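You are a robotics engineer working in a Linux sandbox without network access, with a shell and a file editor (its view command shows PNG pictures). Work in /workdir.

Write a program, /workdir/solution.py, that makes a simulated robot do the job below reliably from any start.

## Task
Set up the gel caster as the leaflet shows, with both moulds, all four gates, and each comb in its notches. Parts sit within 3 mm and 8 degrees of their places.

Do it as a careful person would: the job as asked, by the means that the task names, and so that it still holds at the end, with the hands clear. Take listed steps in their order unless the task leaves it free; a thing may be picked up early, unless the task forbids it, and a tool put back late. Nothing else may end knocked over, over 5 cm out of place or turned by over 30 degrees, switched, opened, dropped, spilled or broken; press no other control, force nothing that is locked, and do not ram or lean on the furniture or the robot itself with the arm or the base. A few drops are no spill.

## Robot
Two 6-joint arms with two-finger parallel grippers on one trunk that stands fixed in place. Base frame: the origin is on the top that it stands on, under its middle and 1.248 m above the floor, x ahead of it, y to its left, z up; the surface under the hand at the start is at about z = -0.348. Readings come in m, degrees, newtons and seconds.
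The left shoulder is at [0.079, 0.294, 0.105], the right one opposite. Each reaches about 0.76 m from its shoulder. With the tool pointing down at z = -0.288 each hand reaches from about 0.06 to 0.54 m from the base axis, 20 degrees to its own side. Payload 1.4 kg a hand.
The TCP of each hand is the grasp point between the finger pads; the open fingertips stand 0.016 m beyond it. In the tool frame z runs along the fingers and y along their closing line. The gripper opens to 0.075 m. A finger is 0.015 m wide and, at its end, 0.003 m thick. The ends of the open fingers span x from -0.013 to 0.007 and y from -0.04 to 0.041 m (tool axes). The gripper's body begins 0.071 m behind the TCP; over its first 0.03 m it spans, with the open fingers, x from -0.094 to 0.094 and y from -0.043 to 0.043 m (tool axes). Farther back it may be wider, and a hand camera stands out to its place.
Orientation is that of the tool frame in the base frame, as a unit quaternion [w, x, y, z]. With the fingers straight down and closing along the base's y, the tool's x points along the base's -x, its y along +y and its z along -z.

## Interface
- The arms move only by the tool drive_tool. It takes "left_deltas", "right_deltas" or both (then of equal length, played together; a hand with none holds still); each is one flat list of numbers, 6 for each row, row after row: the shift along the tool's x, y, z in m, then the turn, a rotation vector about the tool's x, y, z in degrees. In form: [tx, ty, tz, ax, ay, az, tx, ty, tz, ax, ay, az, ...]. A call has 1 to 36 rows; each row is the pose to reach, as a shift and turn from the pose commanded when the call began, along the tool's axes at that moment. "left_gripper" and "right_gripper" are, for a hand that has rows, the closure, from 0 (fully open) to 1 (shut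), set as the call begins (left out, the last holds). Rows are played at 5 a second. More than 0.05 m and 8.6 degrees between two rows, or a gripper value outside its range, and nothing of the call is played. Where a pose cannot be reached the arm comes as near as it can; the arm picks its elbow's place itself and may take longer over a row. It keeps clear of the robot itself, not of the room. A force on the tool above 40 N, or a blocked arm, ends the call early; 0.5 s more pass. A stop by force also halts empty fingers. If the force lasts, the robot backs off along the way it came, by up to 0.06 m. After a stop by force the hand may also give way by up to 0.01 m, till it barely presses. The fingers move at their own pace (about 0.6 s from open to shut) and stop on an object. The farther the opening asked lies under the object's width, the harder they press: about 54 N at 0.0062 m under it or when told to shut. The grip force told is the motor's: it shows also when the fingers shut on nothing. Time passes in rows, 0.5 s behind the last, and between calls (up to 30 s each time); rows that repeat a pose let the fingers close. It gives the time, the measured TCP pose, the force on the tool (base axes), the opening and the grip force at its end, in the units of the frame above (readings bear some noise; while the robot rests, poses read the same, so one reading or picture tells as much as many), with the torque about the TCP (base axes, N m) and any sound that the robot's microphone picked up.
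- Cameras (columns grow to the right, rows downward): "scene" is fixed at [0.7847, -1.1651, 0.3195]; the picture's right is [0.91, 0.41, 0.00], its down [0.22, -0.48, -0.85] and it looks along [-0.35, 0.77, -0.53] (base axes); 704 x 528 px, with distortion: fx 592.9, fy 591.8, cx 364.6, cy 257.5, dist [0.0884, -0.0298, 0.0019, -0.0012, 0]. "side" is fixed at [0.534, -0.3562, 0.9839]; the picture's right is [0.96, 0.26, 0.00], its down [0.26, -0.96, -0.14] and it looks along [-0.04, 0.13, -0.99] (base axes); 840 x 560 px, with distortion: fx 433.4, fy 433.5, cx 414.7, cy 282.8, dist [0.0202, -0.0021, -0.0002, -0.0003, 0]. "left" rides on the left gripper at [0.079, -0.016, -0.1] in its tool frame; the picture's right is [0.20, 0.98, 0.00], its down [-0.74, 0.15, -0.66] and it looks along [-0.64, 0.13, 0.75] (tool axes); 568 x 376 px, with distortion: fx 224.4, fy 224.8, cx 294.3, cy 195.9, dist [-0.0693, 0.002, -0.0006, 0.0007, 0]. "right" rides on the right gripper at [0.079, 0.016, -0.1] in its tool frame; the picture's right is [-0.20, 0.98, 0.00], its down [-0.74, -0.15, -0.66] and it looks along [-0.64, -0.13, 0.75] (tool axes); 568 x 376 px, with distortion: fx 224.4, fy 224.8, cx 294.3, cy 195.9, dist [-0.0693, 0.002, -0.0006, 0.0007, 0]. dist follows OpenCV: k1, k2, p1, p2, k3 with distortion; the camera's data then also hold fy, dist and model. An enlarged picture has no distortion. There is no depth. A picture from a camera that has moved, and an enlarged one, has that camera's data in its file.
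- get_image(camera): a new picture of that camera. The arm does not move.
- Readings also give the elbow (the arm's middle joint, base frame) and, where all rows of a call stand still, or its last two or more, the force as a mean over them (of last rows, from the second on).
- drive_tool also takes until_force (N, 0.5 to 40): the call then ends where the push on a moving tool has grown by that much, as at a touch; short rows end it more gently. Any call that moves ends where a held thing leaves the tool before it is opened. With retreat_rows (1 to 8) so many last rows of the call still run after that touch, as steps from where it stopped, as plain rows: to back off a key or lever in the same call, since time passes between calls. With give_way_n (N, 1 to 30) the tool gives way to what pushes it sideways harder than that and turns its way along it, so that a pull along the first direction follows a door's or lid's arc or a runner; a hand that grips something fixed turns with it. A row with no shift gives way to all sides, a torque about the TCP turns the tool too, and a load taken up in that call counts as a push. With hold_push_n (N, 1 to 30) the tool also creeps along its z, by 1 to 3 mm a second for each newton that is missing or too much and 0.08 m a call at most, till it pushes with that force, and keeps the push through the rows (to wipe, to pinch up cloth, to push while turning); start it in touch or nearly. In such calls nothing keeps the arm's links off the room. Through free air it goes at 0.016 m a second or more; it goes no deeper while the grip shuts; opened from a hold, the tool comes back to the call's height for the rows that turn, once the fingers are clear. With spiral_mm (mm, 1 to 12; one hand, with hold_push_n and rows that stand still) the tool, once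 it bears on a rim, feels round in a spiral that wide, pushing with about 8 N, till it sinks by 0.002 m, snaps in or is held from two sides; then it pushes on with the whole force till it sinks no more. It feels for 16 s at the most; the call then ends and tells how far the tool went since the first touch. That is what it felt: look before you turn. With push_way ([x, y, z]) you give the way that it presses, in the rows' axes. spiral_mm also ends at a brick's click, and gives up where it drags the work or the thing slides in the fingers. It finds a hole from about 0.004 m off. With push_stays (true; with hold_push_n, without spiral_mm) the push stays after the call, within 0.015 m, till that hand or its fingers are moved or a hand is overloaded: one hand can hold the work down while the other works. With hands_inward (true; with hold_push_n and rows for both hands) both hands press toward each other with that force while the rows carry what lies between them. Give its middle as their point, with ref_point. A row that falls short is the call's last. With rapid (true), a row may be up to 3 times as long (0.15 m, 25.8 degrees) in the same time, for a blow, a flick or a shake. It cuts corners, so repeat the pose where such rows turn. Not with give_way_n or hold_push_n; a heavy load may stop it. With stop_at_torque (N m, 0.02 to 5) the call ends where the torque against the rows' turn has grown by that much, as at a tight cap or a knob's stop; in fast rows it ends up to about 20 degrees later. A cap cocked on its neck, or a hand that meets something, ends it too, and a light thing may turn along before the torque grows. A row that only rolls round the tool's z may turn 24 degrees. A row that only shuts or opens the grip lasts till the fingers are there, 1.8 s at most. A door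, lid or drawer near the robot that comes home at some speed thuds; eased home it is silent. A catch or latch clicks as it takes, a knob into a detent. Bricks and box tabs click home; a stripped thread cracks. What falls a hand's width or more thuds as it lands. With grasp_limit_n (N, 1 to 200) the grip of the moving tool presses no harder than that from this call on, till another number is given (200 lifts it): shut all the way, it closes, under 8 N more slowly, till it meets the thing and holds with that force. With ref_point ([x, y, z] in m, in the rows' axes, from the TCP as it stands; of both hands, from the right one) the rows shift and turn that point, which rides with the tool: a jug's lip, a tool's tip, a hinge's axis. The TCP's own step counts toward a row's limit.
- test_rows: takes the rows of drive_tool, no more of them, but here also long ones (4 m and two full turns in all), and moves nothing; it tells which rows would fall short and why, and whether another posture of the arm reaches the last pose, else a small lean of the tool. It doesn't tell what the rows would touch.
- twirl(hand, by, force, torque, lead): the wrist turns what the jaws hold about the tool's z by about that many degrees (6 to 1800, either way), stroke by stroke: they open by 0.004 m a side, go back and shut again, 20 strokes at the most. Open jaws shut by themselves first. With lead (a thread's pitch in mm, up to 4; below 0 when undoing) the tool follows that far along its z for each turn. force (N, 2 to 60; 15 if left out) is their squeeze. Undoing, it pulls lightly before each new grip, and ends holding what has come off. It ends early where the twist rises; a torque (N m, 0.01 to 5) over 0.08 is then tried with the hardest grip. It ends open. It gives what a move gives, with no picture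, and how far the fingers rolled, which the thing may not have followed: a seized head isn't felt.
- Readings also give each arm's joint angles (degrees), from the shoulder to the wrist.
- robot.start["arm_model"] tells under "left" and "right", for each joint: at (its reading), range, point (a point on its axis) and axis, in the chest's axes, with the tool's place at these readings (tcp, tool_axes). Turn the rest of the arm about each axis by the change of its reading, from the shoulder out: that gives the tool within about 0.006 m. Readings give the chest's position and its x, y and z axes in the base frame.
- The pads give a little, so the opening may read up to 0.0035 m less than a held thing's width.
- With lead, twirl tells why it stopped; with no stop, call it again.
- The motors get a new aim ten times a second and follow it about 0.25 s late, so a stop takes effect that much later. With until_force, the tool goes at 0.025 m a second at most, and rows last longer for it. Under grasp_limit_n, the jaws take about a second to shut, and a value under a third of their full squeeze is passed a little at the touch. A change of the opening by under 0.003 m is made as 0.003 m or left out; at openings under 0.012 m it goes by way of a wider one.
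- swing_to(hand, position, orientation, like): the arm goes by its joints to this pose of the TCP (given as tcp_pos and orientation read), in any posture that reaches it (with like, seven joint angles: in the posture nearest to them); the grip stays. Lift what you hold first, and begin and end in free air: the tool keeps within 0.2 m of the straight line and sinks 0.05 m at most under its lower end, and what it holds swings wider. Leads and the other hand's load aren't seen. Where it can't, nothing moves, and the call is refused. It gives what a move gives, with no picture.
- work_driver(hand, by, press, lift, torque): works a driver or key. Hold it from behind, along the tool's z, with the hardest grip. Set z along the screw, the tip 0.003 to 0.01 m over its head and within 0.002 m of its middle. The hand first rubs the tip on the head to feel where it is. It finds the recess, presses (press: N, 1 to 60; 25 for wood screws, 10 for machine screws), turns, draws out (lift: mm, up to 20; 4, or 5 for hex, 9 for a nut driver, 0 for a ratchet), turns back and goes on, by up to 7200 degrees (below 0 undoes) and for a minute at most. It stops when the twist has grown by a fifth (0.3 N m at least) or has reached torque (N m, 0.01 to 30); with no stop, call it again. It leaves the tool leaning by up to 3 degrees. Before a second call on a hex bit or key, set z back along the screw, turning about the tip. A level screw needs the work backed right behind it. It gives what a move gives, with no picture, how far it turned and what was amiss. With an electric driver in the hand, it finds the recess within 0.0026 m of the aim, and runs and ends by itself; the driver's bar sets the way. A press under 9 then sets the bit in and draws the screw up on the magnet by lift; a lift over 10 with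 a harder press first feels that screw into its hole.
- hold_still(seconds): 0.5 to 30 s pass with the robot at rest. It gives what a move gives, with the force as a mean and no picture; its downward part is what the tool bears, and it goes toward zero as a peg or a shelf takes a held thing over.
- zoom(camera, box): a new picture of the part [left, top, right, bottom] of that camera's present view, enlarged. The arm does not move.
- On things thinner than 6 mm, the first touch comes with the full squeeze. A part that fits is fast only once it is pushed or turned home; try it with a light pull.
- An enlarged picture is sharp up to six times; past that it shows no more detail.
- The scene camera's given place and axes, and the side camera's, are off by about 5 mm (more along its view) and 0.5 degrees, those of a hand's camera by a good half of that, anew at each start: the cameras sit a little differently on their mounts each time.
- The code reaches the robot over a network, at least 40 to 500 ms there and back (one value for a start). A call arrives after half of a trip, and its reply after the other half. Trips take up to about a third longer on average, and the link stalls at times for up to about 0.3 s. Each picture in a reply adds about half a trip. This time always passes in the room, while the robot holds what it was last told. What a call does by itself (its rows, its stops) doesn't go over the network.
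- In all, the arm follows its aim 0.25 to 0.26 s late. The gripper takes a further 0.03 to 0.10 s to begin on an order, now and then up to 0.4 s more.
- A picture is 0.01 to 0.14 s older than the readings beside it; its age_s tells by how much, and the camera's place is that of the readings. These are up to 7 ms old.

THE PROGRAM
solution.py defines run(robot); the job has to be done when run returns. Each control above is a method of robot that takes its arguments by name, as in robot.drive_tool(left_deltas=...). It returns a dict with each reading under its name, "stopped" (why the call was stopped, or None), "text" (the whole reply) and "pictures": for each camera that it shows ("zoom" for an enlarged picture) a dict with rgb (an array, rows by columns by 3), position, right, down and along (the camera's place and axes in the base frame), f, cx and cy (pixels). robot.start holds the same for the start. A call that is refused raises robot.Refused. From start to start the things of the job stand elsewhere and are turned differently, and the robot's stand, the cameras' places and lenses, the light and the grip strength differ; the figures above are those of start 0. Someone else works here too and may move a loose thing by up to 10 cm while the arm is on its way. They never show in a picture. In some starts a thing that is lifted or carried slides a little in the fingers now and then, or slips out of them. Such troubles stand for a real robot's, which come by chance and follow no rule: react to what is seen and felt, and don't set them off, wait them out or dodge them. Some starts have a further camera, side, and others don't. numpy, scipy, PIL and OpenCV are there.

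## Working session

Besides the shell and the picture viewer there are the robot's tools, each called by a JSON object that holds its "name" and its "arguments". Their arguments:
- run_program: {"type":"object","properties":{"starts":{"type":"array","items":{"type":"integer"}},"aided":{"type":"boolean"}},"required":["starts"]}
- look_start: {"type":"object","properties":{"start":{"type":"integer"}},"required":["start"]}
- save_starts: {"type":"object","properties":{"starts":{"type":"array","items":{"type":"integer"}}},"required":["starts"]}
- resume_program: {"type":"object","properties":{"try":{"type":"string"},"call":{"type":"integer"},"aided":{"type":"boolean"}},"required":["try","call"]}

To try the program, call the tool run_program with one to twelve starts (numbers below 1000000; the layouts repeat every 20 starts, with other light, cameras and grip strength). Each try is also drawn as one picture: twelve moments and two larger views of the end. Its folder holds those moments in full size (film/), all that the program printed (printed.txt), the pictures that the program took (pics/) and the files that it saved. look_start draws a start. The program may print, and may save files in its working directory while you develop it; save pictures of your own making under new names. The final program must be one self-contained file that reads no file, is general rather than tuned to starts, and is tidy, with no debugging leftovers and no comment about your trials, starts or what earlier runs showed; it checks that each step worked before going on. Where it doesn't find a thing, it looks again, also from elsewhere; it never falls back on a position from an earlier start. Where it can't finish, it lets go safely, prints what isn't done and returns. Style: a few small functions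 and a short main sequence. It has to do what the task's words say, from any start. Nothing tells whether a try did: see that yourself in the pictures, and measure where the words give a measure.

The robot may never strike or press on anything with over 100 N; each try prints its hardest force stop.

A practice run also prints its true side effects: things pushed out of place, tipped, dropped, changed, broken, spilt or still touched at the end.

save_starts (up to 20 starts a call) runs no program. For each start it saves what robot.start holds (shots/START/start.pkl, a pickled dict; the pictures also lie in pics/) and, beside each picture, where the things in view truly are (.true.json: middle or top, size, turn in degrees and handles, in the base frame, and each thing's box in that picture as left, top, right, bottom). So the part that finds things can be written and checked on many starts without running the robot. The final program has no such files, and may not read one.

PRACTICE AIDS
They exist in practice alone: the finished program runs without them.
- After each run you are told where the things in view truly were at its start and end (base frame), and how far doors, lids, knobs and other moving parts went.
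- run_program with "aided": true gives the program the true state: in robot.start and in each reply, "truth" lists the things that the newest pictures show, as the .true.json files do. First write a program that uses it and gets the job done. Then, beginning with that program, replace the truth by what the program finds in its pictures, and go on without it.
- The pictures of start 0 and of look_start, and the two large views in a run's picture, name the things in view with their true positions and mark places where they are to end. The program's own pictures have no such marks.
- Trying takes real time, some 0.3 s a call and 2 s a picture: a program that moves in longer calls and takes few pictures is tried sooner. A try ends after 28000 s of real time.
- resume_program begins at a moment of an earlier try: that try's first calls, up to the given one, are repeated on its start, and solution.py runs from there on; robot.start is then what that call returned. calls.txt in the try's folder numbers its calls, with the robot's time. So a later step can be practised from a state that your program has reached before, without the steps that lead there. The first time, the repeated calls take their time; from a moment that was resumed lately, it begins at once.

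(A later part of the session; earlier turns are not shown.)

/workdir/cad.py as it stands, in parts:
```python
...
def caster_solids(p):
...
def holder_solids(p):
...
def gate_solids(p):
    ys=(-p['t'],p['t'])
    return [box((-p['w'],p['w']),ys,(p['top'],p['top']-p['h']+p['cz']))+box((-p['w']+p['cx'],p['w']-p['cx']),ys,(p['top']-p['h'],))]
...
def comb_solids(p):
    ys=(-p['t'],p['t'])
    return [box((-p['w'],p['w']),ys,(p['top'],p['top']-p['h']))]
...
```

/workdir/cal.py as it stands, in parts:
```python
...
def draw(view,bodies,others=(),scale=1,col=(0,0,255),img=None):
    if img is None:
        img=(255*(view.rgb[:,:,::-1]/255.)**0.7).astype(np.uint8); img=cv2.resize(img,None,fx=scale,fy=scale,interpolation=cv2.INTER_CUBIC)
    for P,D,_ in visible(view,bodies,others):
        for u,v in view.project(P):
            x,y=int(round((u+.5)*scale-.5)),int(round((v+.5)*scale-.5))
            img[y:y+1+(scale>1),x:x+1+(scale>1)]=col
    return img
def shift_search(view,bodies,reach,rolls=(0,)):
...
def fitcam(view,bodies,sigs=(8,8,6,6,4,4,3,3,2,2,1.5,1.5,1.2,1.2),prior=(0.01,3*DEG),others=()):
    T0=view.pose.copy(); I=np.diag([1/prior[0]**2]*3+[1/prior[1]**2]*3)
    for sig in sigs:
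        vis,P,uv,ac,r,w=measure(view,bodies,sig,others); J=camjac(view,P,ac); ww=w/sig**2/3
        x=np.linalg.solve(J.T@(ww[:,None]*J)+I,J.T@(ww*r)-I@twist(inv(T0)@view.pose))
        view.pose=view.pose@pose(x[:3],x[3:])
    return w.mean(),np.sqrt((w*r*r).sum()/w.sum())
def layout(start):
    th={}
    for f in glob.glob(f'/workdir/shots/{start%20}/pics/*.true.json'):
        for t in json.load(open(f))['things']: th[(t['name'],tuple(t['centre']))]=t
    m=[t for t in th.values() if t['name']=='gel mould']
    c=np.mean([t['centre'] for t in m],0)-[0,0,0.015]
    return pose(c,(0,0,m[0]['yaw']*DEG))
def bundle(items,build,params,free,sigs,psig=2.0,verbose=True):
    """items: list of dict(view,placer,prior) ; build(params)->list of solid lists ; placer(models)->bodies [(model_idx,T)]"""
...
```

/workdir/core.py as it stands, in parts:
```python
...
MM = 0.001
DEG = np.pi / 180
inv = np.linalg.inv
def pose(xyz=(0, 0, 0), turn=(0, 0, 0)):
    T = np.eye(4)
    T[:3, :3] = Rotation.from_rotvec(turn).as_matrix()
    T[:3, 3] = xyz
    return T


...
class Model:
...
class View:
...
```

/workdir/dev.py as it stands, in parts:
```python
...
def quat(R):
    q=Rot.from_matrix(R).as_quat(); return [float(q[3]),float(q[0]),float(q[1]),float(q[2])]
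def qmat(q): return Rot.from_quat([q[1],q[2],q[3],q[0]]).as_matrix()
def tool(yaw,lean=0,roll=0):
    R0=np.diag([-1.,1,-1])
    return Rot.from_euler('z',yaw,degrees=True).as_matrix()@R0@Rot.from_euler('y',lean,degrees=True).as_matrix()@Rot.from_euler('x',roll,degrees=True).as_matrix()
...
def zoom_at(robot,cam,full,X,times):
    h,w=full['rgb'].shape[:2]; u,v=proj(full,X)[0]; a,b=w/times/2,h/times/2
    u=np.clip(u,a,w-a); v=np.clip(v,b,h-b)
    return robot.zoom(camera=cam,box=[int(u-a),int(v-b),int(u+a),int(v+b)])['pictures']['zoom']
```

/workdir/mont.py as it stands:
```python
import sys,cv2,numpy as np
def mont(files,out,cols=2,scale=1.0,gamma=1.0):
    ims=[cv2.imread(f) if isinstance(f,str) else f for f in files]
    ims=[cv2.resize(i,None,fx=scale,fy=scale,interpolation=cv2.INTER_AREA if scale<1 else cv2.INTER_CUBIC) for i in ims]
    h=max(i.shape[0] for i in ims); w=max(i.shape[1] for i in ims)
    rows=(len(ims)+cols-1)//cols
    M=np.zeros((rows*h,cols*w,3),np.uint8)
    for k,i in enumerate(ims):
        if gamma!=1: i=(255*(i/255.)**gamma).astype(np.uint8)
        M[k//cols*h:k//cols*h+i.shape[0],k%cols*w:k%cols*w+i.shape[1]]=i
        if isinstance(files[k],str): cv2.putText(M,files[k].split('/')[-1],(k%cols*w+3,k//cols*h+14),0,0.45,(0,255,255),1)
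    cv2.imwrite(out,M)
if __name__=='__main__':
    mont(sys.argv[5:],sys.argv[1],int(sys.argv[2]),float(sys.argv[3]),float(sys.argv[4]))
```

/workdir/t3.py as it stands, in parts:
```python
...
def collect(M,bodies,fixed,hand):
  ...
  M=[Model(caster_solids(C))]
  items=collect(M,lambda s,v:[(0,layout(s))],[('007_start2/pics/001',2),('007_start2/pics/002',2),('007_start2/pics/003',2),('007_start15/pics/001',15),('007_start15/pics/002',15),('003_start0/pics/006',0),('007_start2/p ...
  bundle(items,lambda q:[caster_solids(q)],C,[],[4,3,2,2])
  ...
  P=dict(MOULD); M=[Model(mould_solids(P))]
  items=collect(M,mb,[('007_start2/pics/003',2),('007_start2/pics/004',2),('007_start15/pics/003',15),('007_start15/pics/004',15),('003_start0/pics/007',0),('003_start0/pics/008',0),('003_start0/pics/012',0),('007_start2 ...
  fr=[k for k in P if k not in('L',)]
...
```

View /workdir/v/a.png

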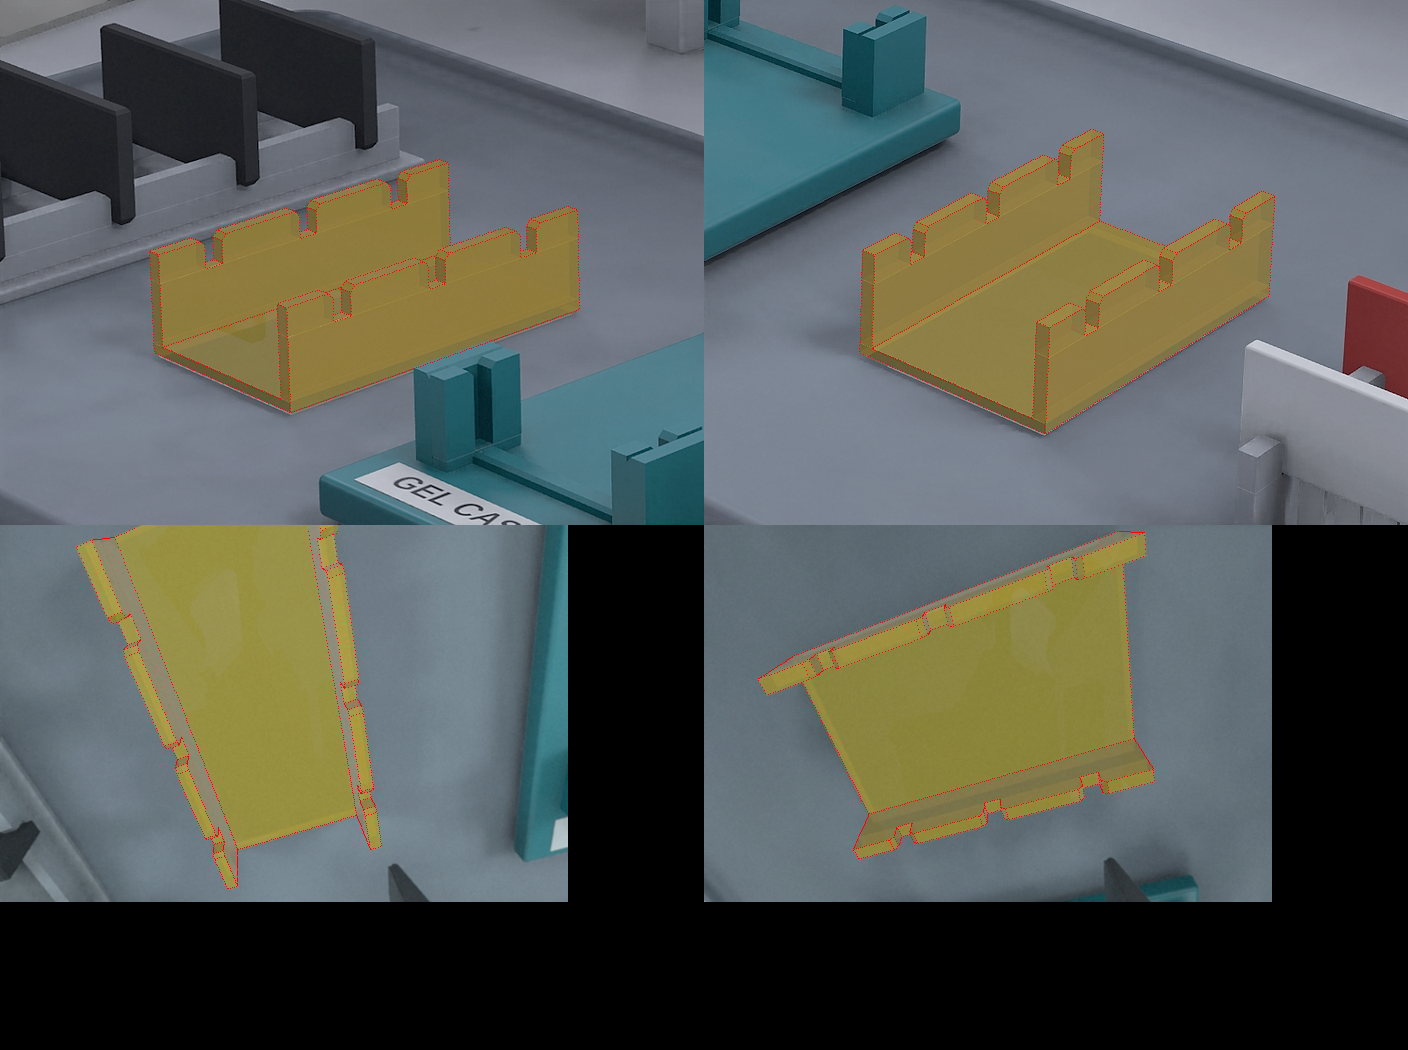

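```bash
cd /workdir; cat > t4.py <<'EOF'
from t3 import *
def pre(d,s): return {s+k:v for k,v in d.items()}
def sub(p,s): return {k[len(s):]:v for k,v in p.items() if k.startswith(s)}
def rack(x):
    def f(s,v):
        L=layout(s)@pose((x,0.010,0))
        return [(0,L)]+[(1,L@pose((0,y,0))) for y in(-0.066,-0.022,0.022,0.066)]
    return f
ims=[]
P={**pre(GH,'h_'),**pre(dict(GATE,top=45),'g_')}
b=lambda q:[holder_solids(sub(q,'h_')),gate_solids(sub(q,'g_'))]
M=[Model(s) for s in b(P)]
items=collect(M,rack(-0.32),[('007_start2/pics/005',2),('007_start2/pics/003',2),('007_start15/pics/005',15),('003_start0/pics/008',0),('003_start0/pics/012',0),('007_start2/pics/011',2),('007_start15/pics/011',15)],[(f'005_start0/pics/{f}',0) for f in ['014','018']])
fr=[k for k in P if k not in('h_H',)]
p=bundle(items,b,P,[k for k in fr if k[-2:] not in ('cy','cz','cx','nw','nz')],[5,5,4,4,3,3,2,2])
p=bundle(items,b,p,[k for k in fr if k[-2:] not in ('nz',)],[2,1.5,1.5,1.2,1.2,1,1,1])
M=[Model(s,0.8) for s in b(p)]
ims+=[draw(it['view'],[(M[k],T) for k,T in it['bodies']]) for it in items[:1]+items[-2:]]
P={**pre(CH,'h_'),**pre(dict(COMB,top=51),'g_')}
b=lambda q:[holder_solids(sub(q,'h_')),comb_solids(sub(q,'g_'))]
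M=[Model(s) for s in b(P)]
items=collect(M,rack(0.32),[('007_start2/pics/006',2),('007_start15/pics/006',15),('003_start0/pics/007',0),('003_start0/pics/013',0),('007_start2/pics/012',2),('007_start15/pics/012',15)],[(f'005_start0/pics/{f}',0) for f in ['036','040']])
fr=[k for k in P if k not in('h_H',)]
p=bundle(items,b,P,[k for k in fr if k[-2:] not in ('cy','cz','cx','nw','nz')],[5,5,4,4,3,3,2,2])
p=bundle(items,b,p,[k for k in fr if k[-2:] not in ('nz',)],[2,1.5,1.5,1.2,1.2,1,1,1])
M=[Model(s,0.8) for s in b(p)]
ims+=[draw(it['view'],[(M[k],T) for k,T in it['bodies']]) for it in items[:1]+items[-2:]]
mont(ims,'v/a.png',3)
EOF
time python3 t4.py
```

```text
{'h_px': 35.85, 'h_py': 84.66, 'h_pz': 2.94, 'h_wi': 24.94, 'h_wo': 30.14, 'h_L': 79.98, 'h_nz': 11.0, 'h_nw': 3.0, 'h_cy': 2.0, 'h_cz': 2.0, 'h_H': 20.0, 'g_w': 34.11, 'g_t': 2.2, 'g_top': 44.58, 'g_h': 33.43, 'g_cx': 2.0, 'g_cz': 2.0} [0.82, 0.82, 0.85, 0.82, 0.84, 0.84, 0.83, 0.84, 0.85]
{'h_px': 35.98, 'h_py': 84.78, 'h_pz': 3.08, 'h_wi': 24.98, 'h_wo': 30.13, 'h_L': 80.01, 'h_nz': 11.0, 'h_nw': 2.99, 'h_cy': 1.46, 'h_cz': 3.75, 'h_H': 20.0, 'g_w': 34.1, 'g_t': 2.19, 'g_top': 44.88, 'g_h': 33.47, 'g_cx': 0.82, 'g_cz': 1.23} [0.76, 0.77, 0.79, 0.77, 0.81, 0.8, 0.8, 0.81, 0.82]
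{'h_px': 35.22, 'h_py': 84.32, 'h_pz': 2.48, 'h_wi': 24.9, 'h_wo': 29.99, 'h_L': 79.99, 'h_nz': 23.0, 'h_nw': 3.0, 'h_cy': 2.0, 'h_cz': 2.0, 'h_H': 32.0, 'g_w': 36.64, 'g_t': 2.28, 'g_top': 50.44, 'g_h': 27.5} [0.83, 0.84, 0.82, 0.85, 0.82, 0.82, 0.84, 0.84]
{'h_px': 35.24, 'h_py': 84.37, 'h_pz': 2.56, 'h_wi': 24.93, 'h_wo': 30.03, 'h_L': 79.99, 'h_nz': 23.0, 'h_nw': 2.84, 'h_cy': 1.7, 'h_cz': 2.19, 'h_H': 32.0, 'g_w': 36.69, 'g_t': 2.29, 'g_top': 50.59, 'g_h': 27.44} [0.79, 0.79, 0.75, 0.8, 0.75, 0.76, 0.81, 0.8]
real	0m11.339s
user	0m13.734s
sys	0m1.068s
```

View /workdir/v/a.png

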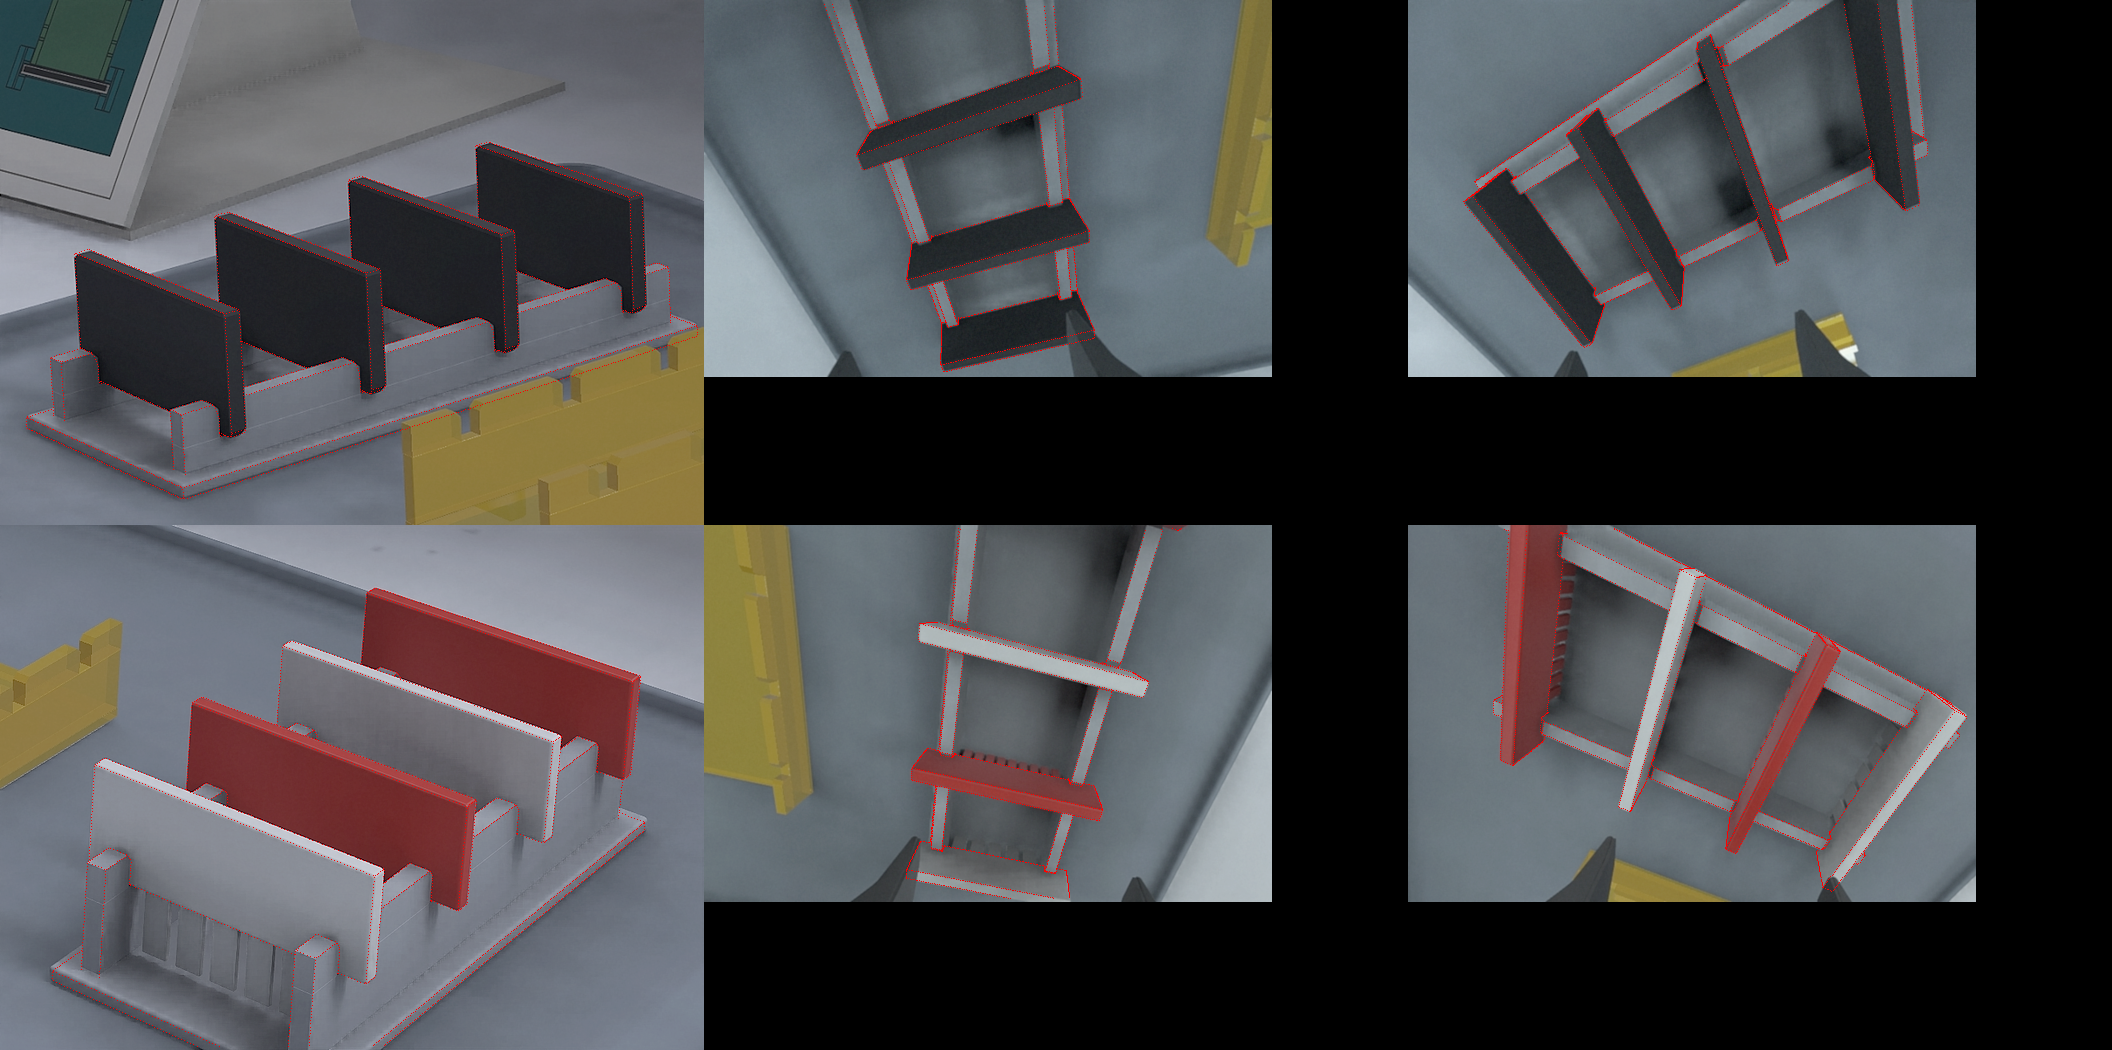

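```bash
cd /workdir; cat >> dev.py <<'EOF'
class Rec:
    def __init__(s,robot,hand): s.robot=robot; s.hand=hand; s.log=[]; s.cmd=None
    def swing(s,p,R):
        s.r=s.robot.swing_to(hand=s.hand,position=list(map(float,p)),orientation=quat(R)); s.cmd=np.eye(4); s.cmd[:3,:3]=R; s.cmd[:3,3]=p
        s.r=s.robot.hold_still(seconds=0.6)
    def go(s,T,n=None,hold=2,**kw):
        D=np.linalg.inv(s.cmd)@T; d=np.r_[D[:3,3],np.degrees(Rot.from_matrix(D[:3,:3]).as_rotvec())]
        n=n or int(max(1,np.ceil(np.linalg.norm(d[:3])/0.02),np.ceil(np.linalg.norm(d[3:])/6)))
        rows=[d*(k+1)/n for k in range(n)]+[d]*hold
        s.r=s.robot.drive_tool(**{s.hand+'_deltas':[float(x) for x in np.ravel(rows)]},**kw); s.cmd=T.copy()
    def shift(s,v,**kw):
        T=s.cmd.copy(); T[:3,3]+=v; s.go(T,**kw)
    def shot(s,tag,box):
        p=s.robot.zoom(camera=s.hand,box=box)['pictures']['zoom']
        s.log.append(dict(tag=tag,hand=s.hand,cmd=s.cmd.copy(),r={k:v for k,v in s.r.items() if k.startswith(s.hand)},pic=p))
EOF
cat > solution.py <<'EOF'
import sys; sys.path.insert(0,'/workdir')
from dev import *
def run(robot):
    a=Rec(robot,'right'); B=[120,0,450,220]
    a.swing([0.33,-0.01,-0.24],tool(90,-15))
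    a.shot('base',B)
    for ax in range(3):
        e=np.eye(3)[ax]*0.001
        for st in [1,1,1,1,2,-1,-1,-1,-1,-1,-2,-2,1,1,1]:
            a.shift(e*st); a.shot(f'ax{ax}',B)
    for p,y,l in [([0.30,0.0,-0.26],90,0),([0.40,0.0,-0.26],90,0),([0.40,0.1,-0.26],90,-15),([0.30,0.1,-0.26],90,-15),([0.30,0.1,-0.2],90,-15),([0.35,-0.02,-0.2],0,0),([0.35,-0.02,-0.27],0,0),([0.4,0.05,-0.25],0,0),([0.4,0.0,-0.15],30,10),([0.35,-0.05,-0.22],90,-25)]:
        T=np.eye(4); T[:3,:3]=tool(y,l); T[:3,3]=p
        a.go(T); a.shot('pose',B); print(p,a.r['right_tcp_pos'],a.r['right_joint angles'],a.r['stopped'])
    T=np.eye(4); T[:3,:3]=tool(0); T[:3,3]=[0.42,-0.2,-0.15]; a.go(T)
    full=robot.start['pictures']['scene']
    for g in (0,0.3,0.6,0.9,1):
        a.go(T,right_gripper=g,hold=4); a.shot(f'grip',[200,120,390,246]); a.shot(f'gripfull',[130,100,490,340])
    for y in (0,20,110):
        T[:3,:3]=tool(y); a.go(T,right_gripper=0.5); zoom_at(robot,'scene',full,T[:3,3]+[0,0,0.03],5)
    pickle.dump(a.log,open('log.pkl','wb'))
EOF
```

```text
(no output)
```

{"name": "run_program", "arguments": {"starts": [0]}}

```text
start 0: the program ran to its end; ended at 125 s after 135 calls; force stops 0; side effects: none; picture: runs/008_start0/film.png
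truly, at the start (base frame, m): gel mould middle [0.353, -0.155, -0.329], turned 90.0 degrees; casting gate middle [0.409, -0.28, -0.316], turned 90.0 degrees; coarse comb middle [0.409, 0.36, -0.315], turned 90.0 degrees; casting gate middle [0.365, -0.28, -0.316], turned 90.0 degrees; fine comb middle [0.365, 0.36, -0.315], turned 90.0 degrees; gel mould middle [0.353, 0.235, -0.329], turned 90.0 degrees; casting gate middle [0.321, -0.28, -0.316], turned 90.0 degrees; fine comb middle [0.277, 0.36, -0.315], turned 90.0 degrees; casting gate middle [0.277, -0.28, -0.316], turned 90.0 degrees; coarse comb middle [0.321, 0.36, -0.315], turned 90.0 degrees
truly, at the end (base frame, m): gel mould middle [0.353, -0.155, -0.329], turned 90.0 degrees; casting gate middle [0.409, -0.28, -0.316], turned 90.0 degrees; coarse comb middle [0.409, 0.36, -0.315], turned 90.0 degrees; casting gate middle [0.365, -0.28, -0.316], turned 90.0 degrees; fine comb middle [0.365, 0.36, -0.315], turned 90.0 degrees; gel mould middle [0.353, 0.235, -0.329], turned 90.0 degrees; casting gate middle [0.321, -0.28, -0.316], turned 90.0 degrees; fine comb middle [0.277, 0.36, -0.315], turned 90.0 degrees; casting gate middle [0.277, -0.28, -0.316], turned 90.0 degrees; coarse comb middle [0.321, 0.36, -0.315], turned 90.0 degrees; gel caster middle [0.362, 0.04, -0.325], turned 90.0 degrees; gel kit tray middle [0.343, 0.04, -0.342], turned 90.0 degrees; gate holder middle [0.343, -0.28, -0.334], turned 90.0 degrees; conical flask middle [0.035, -0.225, -0.26], turned -85.0 degrees
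truly, parts that move: film box flap turns from 0 (shut) to 120 (open) degrees: 16 at the start, 16 to 16 on the way, 16 at the end
[0.3, 0.0, -0.26] [0.3003, 0.0034, -0.2581] [55.2, 72.1, 0.0, 85.5, 21.9, 89.5, -35.5] None
[0.4, 0.0, -0.26] [0.3994, 0.003, -0.2592] [45.5, 83.8, 0.0, 57.0, 38.8, 89.6, -44.0] None
[0.4, 0.1, -0.26] [0.4019, 0.1023, -0.2583] [49.8, 91.8, 0.0, 37.9, 38.3, 80.8, -39.7] None
[0.3, 0.1, -0.26] [0.2974, 0.0977, -0.2629] [59.0, 76.7, 0.0, 73.9, 17.3, 81.9, -30.7] None
[0.3, 0.1, -0.2] [0.3002, 0.1025, -0.2019] [59.0, 66.6, 0.0, 78.8, 21.6, 81.9, -30.7] None
[0.35, -0.02, -0.2] [0.3493, -0.0189, -0.2022] [40.1, 64.6, 0.0, 84.7, 30.3, 89.7, 39.3] None
[0.35, -0.02, -0.27] [0.3499, -0.0202, -0.2682] [39.9, 76.3, 0.0, 78.2, 25.4, 89.7, 39.4] None
[0.4, 0.05, -0.25] [0.4025, 0.0532, -0.2478] [42.5, 96.5, 0.0, 26.3, 56.6, 90.1, 41.9] None
[0.4, 0.0, -0.15] [0.3989, -0.0013, -0.1537] [39.9, 92.6, 0.0, 15.3, 82.0, 88.5, 10.2] None
[0.35, -0.05, -0.22] [0.3963, -0.0041, -0.1535] [40.0, 90.3, 0.0, 20.1, 80.2, 88.7, 9.2] None
```

```bash
cd /workdir; cat >> cad.py <<'EOF'
CASTER=dict(px=107.15,py0=-87.45,py1=69.35,pz0=3.4,pz=13.75,H=38,bay=56,a0=29.6,a1=34.8,a2=41,b0=41.5,b1=50.7,b2=56.3,b3=65.5,s0=50.4,s1=56.3,sz=16.7,wz=1.5,wx=1.5,cz=1.5,cy=1.5)
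CAM={'right':np.array([0.079,0.016,-0.1]),'left':np.array([0.079,-0.016,-0.1])}
EOF
cat > t5.py <<'EOF'
from cal import *
from dev import qmat
import pickle
log=pickle.load(open('runs/008_start0/log.pkl','rb'))
M=Model(caster_solids(CASTER),2); B=[(M,layout(0))]; E=None; out=[]
for e in log:
    if e['tag'].startswith('grip'): continue
    v=View(e['pic']); T0=v.pose.copy(); r=e['r']
    read=np.eye(4); read[:3,:3]=qmat(r['right_orientation']); read[:3,3]=r['right_tcp_pos']
    X=inv(read)@T0
    if E is not None: v.pose=T0@E
    if not e['tag'].startswith('ax'): shift_search(v,B,60,np.arange(-6,7,1)*DEG)
    sc=fitcam(v,B); E=inv(T0)@v.pose
    true=v.pose@inv(X)
    rot=Rotation.from_matrix(true[:3,:3]@read[:3,:3].T).as_rotvec()/DEG
    c=e['cmd'][:3,3]
    if e['tag']=='base': c0=c
    np.set_printoptions(precision=1,floatmode='fixed')
    print(e['tag'],'cmd',(c-c0)/MM,'read',(read[:3,3]-c0)/MM,'true-read',(true[:3,3]-read[:3,3])/MM,'rot',rot,'q',np.delete(r['right_joint angles'],2),'%.2f'%sc[0])
    out.append((read,true,r['right_joint angles']))
print(X)
pickle.dump(out,open('v/arm0.pkl','wb'))
EOF
python3 t5.py
```

```text
base cmd [0.0 0.0 0.0] read [-0.2 -1.6  1.2] true-read [-4.9  3.0  3.2] rot [ 2.4 -1.6 -4.3] q [ 47.0  63.2 100.5   5.5  80.4 -41.2] 0.75
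ax0 cmd [1.0 0.0 0.0] read [ 0.9 -0.8  1.7] true-read [-5.3  3.4  3.3] rot [ 2.5 -1.7 -4.2] q [ 46.9  63.2 100.4   5.5  80.3 -41.3] 0.75
ax0 cmd [2.0 0.0 0.0] read [ 1.6 -0.7  0.8] true-read [-5.5  3.7  3.3] rot [ 2.5 -1.7 -4.2] q [ 46.9  63.3 100.2   5.5  80.3 -41.4] 0.75
ax0 cmd [3.0 0.0 0.0] read [ 2.7 -1.3  1.3] true-read [-5.6  3.2  3.2] rot [ 2.5 -1.6 -4.2] q [ 46.8  63.3 100.2   5.5  80.3 -41.6] 0.75
ax0 cmd [4.0 0.0 0.0] read [ 3.5 -0.4  1.4] true-read [-5.4  3.5  3.2] rot [ 2.5 -1.7 -4.2] q [ 46.7  63.3 100.0   5.5  80.3 -41.6] 0.75
ax0 cmd [6.0 0.0 0.0] read [7.4 1.3 1.0] true-read [-5.4  3.4  3.4] rot [ 2.5 -1.6 -4.1] q [ 46.5  63.7  99.3   5.6  80.2 -41.8] 0.75
ax0 cmd [5.0 0.0 0.0] read [6.3 1.0 1.0] true-read [-4.9  3.3  3.3] rot [ 2.5 -1.6 -4.1] q [ 46.6  63.6  99.4   5.5  80.2 -41.8] 0.75
ax0 cmd [4.0 0.0 0.0] read [5.1 0.1 0.6] true-read [-4.9  3.1  3.0] rot [ 2.5 -1.6 -4.2] q [ 46.6  63.6  99.7   5.5  80.2 -41.8] 0.76
ax0 cmd [3.0 0.0 0.0] read [ 3.5 -2.0  0.1] true-read [-5.4  3.1  2.6] rot [ 2.4 -1.7 -4.3] q [ 46.6  63.5 100.0   5.5  80.2 -41.8] 0.75
ax0 cmd [2.0 0.0 0.0] read [ 1.7 -2.3 -0.4] true-read [-4.3  2.1  3.0] rot [ 2.4 -1.6 -4.4] q [ 46.7  63.5 100.2   5.5  80.2 -41.8] 0.75
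ax0 cmd [1.0 0.0 0.0] read [ 0.1 -3.1 -0.8] true-read [-4.3  1.8  2.6] rot [ 2.3 -1.6 -4.4] q [ 46.8  63.5 100.4   5.5  80.2 -41.8] 0.75
ax0 cmd [-1.0  0.0  0.0] read [-2.5 -3.1 -1.5] true-read [-4.1  1.7  2.5] rot [ 2.3 -1.6 -4.5] q [ 47.1  63.5 100.8   5.2  80.2 -41.7] 0.74
ax0 cmd [-3.0  0.0  0.0] read [-4.0 -2.2 -1.8] true-read [-4.0  1.9  2.6] rot [ 2.3 -1.6 -4.4] q [ 47.3  63.5 101.0   5.0  80.3 -41.7] 0.74
ax0 cmd [-2.0  0.0  0.0] read [-3.5 -2.7 -1.7] true-read [-4.6  2.1  2.5] rot [ 2.3 -1.6 -4.4] q [ 47.2  63.4 101.0   5.0  80.3 -41.7] 0.74
ax0 cmd [-1.0  0.0  0.0] read [-3.2 -3.0 -1.7] true-read [-5.0  2.2  2.4] rot [ 2.3 -1.6 -4.3] q [ 47.2  63.5 101.0   5.0  80.2 -41.7] 0.74
ax0 cmd [0.0 0.0 0.0] read [-1.2 -1.8 -1.3] true-read [-5.5  2.8  2.7] rot [ 2.4 -1.6 -4.2] q [ 47.1  63.5 100.7   5.0  80.2 -41.7] 0.75
ax1 cmd [0.0 1.0 0.0] read [-0.3  0.1 -0.6] true-read [-4.8  2.4  2.9] rot [ 2.4 -1.6 -4.3] q [ 47.2  63.5 100.4   5.0  80.3 -41.7] 0.76
ax1 cmd [0.0 2.0 0.0] read [ 0.6  2.0 -0.3] true-read [-4.4  2.1  3.0] rot [ 2.4 -1.6 -4.3] q [ 47.3  63.5 100.1   5.0  80.3 -41.7] 0.76
ax1 cmd [0.0 3.0 0.0] read [0.3 2.8 0.1] true-read [-4.0  1.6  3.1] rot [ 2.4 -1.6 -4.4] q [ 47.4  63.5 100.1   5.0  80.3 -41.7] 0.76
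ax1 cmd [0.0 4.0 0.0] read [1.6 4.8 0.4] true-read [-3.8  1.9  3.3] rot [ 2.5 -1.6 -4.4] q [ 47.4  63.6  99.7   5.0  80.3 -41.7] 0.76
ax1 cmd [0.0 6.0 0.0] read [2.7 7.7 1.7] true-read [-3.9  2.2  3.5] rot [ 2.6 -1.7 -4.4] q [ 47.6  63.6  99.2   5.4  80.3 -41.7] 0.76
ax1 cmd [0.0 5.0 0.0] read [2.5 6.6 1.4] true-read [-4.1  2.3  3.1] rot [ 2.6 -1.6 -4.3] q [ 47.5  63.6  99.3   5.4  80.3 -41.7] 0.76
ax1 cmd [0.0 4.0 0.0] read [1.3 4.4 0.8] true-read [-4.6  2.6  3.3] rot [ 2.5 -1.6 -4.2] q [ 47.4  63.6  99.6   5.4  80.3 -41.7] 0.76
ax1 cmd [0.0 3.0 0.0] read [1.2 4.0 0.7] true-read [-4.8  2.8  3.3] rot [ 2.5 -1.7 -4.2] q [ 47.4  63.6  99.7   5.3  80.3 -41.7] 0.76
ax1 cmd [0.0 2.0 0.0] read [0.2 1.4 0.1] true-read [-5.7  3.2  3.0] rot [ 2.5 -1.7 -4.1] q [ 47.3  63.5 100.1   5.3  80.3 -41.7] 0.76
ax1 cmd [0.0 1.0 0.0] read [ 0.4  0.8 -0.1] true-read [-5.7  3.3  2.7] rot [ 2.5 -1.7 -4.1] q [ 47.2  63.5 100.1   5.3  80.3 -41.7] 0.76
ax1 cmd [ 0.0 -1.0  0.0] read [-1.2 -2.9 -1.3] true-read [-5.8  3.0  2.6] rot [ 2.4 -1.6 -4.1] q [ 47.0  63.5 100.6   5.3  80.2 -41.8] 0.75
ax1 cmd [ 0.0 -3.0  0.0] read [-2.2 -5.4 -2.0] true-read [-5.8  3.1  2.5] rot [ 2.3 -1.6 -4.2] q [ 46.8  63.5 101.1   5.1  80.2 -41.8] 0.74
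ax1 cmd [ 0.0 -2.0  0.0] read [-2.6 -4.9 -1.9] true-read [-5.4  2.6  2.5] rot [ 2.3 -1.6 -4.3] q [ 46.9  63.5 101.1   5.1  80.2 -41.8] 0.74
ax1 cmd [ 0.0 -1.0  0.0] read [-0.7 -3.1 -1.2] true-read [-5.4  2.4  2.4] rot [ 2.3 -1.6 -4.2] q [ 46.9  63.5 100.7   5.1  80.2 -41.8] 0.75
ax1 cmd [0.0 0.0 0.0] read [-0.8 -2.0 -1.0] true-read [-4.8  1.9  2.5] rot [ 2.4 -1.6 -4.4] q [ 47.0  63.5 100.6   5.1  80.2 -41.8] 0.75
ax2 cmd [0.0 0.0 1.0] read [-0.5 -1.7 -0.9] true-read [-4.9  2.0  2.5] rot [ 2.4 -1.6 -4.3] q [ 47.0  63.5 100.6   5.1  80.2 -41.8] 0.75
ax2 cmd [0.0 0.0 2.0] read [ 0.1 -1.2 -0.3] true-read [-5.1  2.1  2.2] rot [ 2.3 -1.6 -4.3] q [ 47.0  63.4 100.5   5.1  80.2 -41.8] 0.75
ax2 cmd [0.0 0.0 3.0] read [ 0.2 -0.6  0.6] true-read [-4.9  1.8  2.5] rot [ 2.3 -1.6 -4.3] q [ 47.1  63.3 100.6   5.1  80.2 -41.8] 0.75
ax2 cmd [0.0 0.0 4.0] read [ 0.5 -0.7  1.5] true-read [-4.8  2.0  2.4] rot [ 2.4 -1.6 -4.3] q [ 47.0  63.1 100.7   5.1  80.2 -41.8] 0.75
ax2 cmd [0.0 0.0 6.0] read [ 1.0 -0.4  3.5] true-read [-5.0  2.5  2.6] rot [ 2.4 -1.6 -4.3] q [ 47.0  62.7 100.8   5.2  80.2 -41.8] 0.75
ax2 cmd [0.0 0.0 5.0] read [ 1.0 -0.4  3.5] true-read [-5.0  2.5  2.6] rot [ 2.4 -1.6 -4.3] q [ 47.0  62.7 100.8   5.2  80.2 -41.8] 0.76
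ax2 cmd [0.0 0.0 4.0] read [ 1.3 -0.1  3.4] true-read [-4.9  2.6  2.9] rot [ 2.4 -1.6 -4.3] q [ 47.0  62.8 100.7   5.2  80.2 -41.8] 0.75
ax2 cmd [0.0 0.0 3.0] read [ 1.1 -0.1  3.2] true-read [-4.7  2.6  3.1] rot [ 2.5 -1.7 -4.3] q [ 47.0  62.8 100.7   5.2  80.2 -41.8] 0.75
ax2 cmd [0.0 0.0 2.0] read [ 0.9 -0.1  3.0] true-read [-4.4  2.7  3.3] rot [ 2.5 -1.7 -4.3] q [ 47.0  62.8 100.7   5.2  80.2 -41.8] 0.76
ax2 cmd [0.0 0.0 1.0] read [ 0.8 -0.1  2.2] true-read [-4.1  2.4  3.5] rot [ 2.5 -1.7 -4.4] q [ 47.1  62.9 100.7   5.2  80.2 -41.7] 0.75
ax2 cmd [ 0.0  0.0 -1.0] read [ 0.5 -0.6 -0.4] true-read [-4.6  2.6  3.4] rot [ 2.5 -1.7 -4.3] q [ 47.0  63.5 100.3   5.2  80.2 -41.7] 0.75
ax2 cmd [ 0.0  0.0 -3.0] read [-0.2 -1.3 -2.0] true-read [-4.5  2.8  3.5] rot [ 2.4 -1.7 -4.3] q [ 47.0  63.8 100.2   5.2  80.2 -41.7] 0.75
ax2 cmd [ 0.0  0.0 -2.0] read [-0.1 -0.9 -1.8] true-read [-4.4  2.6  3.3] rot [ 2.4 -1.7 -4.3] q [ 47.1  63.8 100.2   5.2  80.3 -41.7] 0.75
ax2 cmd [ 0.0  0.0 -1.0] read [-0.9 -2.2 -1.7] true-read [-4.9  2.3  2.6] rot [ 2.4 -1.6 -4.3] q [ 47.0  63.7 100.5   5.2  80.2 -41.8] 0.75
ax2 cmd [0.0 0.0 0.0] read [-0.7 -2.0 -1.6] true-read [-5.0  2.2  2.4] rot [ 2.4 -1.6 -4.3] q [ 47.0  63.6 100.5   5.2  80.2 -41.8] 0.75
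pose cmd [-30.0  10.0 -20.0] read [-29.7  13.4 -18.1] true-read [-6.4  4.6 -0.1] rot [ 3.1 -2.1 -4.3] q [ 55.2  72.1  85.5  21.9  89.5 -35.5] 0.74
pose cmd [ 70.0  10.0 -20.0] read [ 69.4  13.0 -19.2] true-read [-5.5  2.9  0.5] rot [ 2.6 -2.5 -4.5] q [ 45.5  83.8  57.0  38.8  89.6 -44.0] 0.73
pose cmd [ 70.0 110.0 -20.0] read [ 71.9 112.3 -18.3] true-read [-1.1  0.5  0.4] rot [ 2.4 -1.1 -4.5] q [ 49.8  91.8  37.9  38.3  80.8 -39.7] 0.77
pose cmd [-30.0 110.0 -20.0] read [-32.6 107.7 -22.9] true-read [-7.1  2.1  0.4] rot [ 2.3 -0.8 -4.2] q [ 59.0  76.7  73.9  17.3  81.9 -30.7] 0.76
pose cmd [-30.0 110.0  40.0] read [-29.8 112.5  38.1] true-read [-7.4  2.9  0.4] rot [ 2.6 -0.8 -4.2] q [ 59.0  66.6  78.8  21.6  81.9 -30.7] 0.79
pose cmd [ 20.0 -10.0  40.0] read [19.3 -8.9 37.8] true-read [-3.6  5.8  0.8] rot [ 1.9 -2.9 -4.3] q [40.1 64.6 84.7 30.3 89.7 39.3] 0.76
pose cmd [ 20.0 -10.0 -30.0] read [ 19.9 -10.2 -28.2] true-read [-2.8  5.7  1.5] rot [ 2.1 -2.8 -4.2] q [39.9 76.3 78.2 25.4 89.7 39.4] 0.72
pose cmd [ 70.0  60.0 -10.0] read [72.5 63.2 -7.8] true-read [ 3.6  3.6 -2.3] rot [ 2.3 -3.5 -4.6] q [42.5 96.5 26.3 56.6 90.1 41.9] 0.66
pose cmd [70.0 10.0 90.0] read [68.9  8.7 86.3] true-read [ 7.2  8.3 -7.3] rot [ 1.6 -3.0 -4.9] q [39.9 92.6 15.3 82.0 88.5 10.2] 0.76
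pose cmd [ 20.0 -40.0  20.0] read [66.3  5.9 86.5] true-read [ 6.5  4.8 -8.9] rot [ 1.6 -2.7 -4.9] q [40.0 90.3 20.1 80.2 88.7  9.2] 0.76
[[-0.2 -0.7 -0.6  0.1]
 [ 1.0 -0.2 -0.1  0.0]
 [-0.0 -0.7  0.8 -0.1]
 [ 0.0  0.0  0.0  1.0]]
```

```bash
cd /workdir; sed -n '110,116p' runs/008_start0/calls.txt | cut -c1-200; ls runs/008_start0/pics/*zoom.png | tail -13 > v/l.txt; python3 mont.py v/a.png 3 1 0.6 $(sed -n '1p;2p;5p;6p;9p;10p;11,13p' v/l.txt)
cat > solution.py <<'EOF'
import sys; sys.path.insert(0,'/workdir')
from dev import *
def run(robot):
    a=Rec(robot,'right'); 
    T=np.eye(4); T[:3,:3]=tool(30,10); T[:3,3]=[0.4,0,-0.15]; a.cmd=T.copy()
    T[:3,:3]=tool(90,-25); T[:3,3]=[0.35,-0.05,-0.22]; a.go(T); print([l for l in a.r['text'].split('\n') if not l.startswith(('left_','chest'))])
EOF
```

```text
110 102.2 s drive_tool
111 102.5 s zoom
112 103.6 s drive_tool
113 103.8 s zoom
114 106.5 s drive_tool
115 108.2 s drive_tool
116 108.4 s zoom
```

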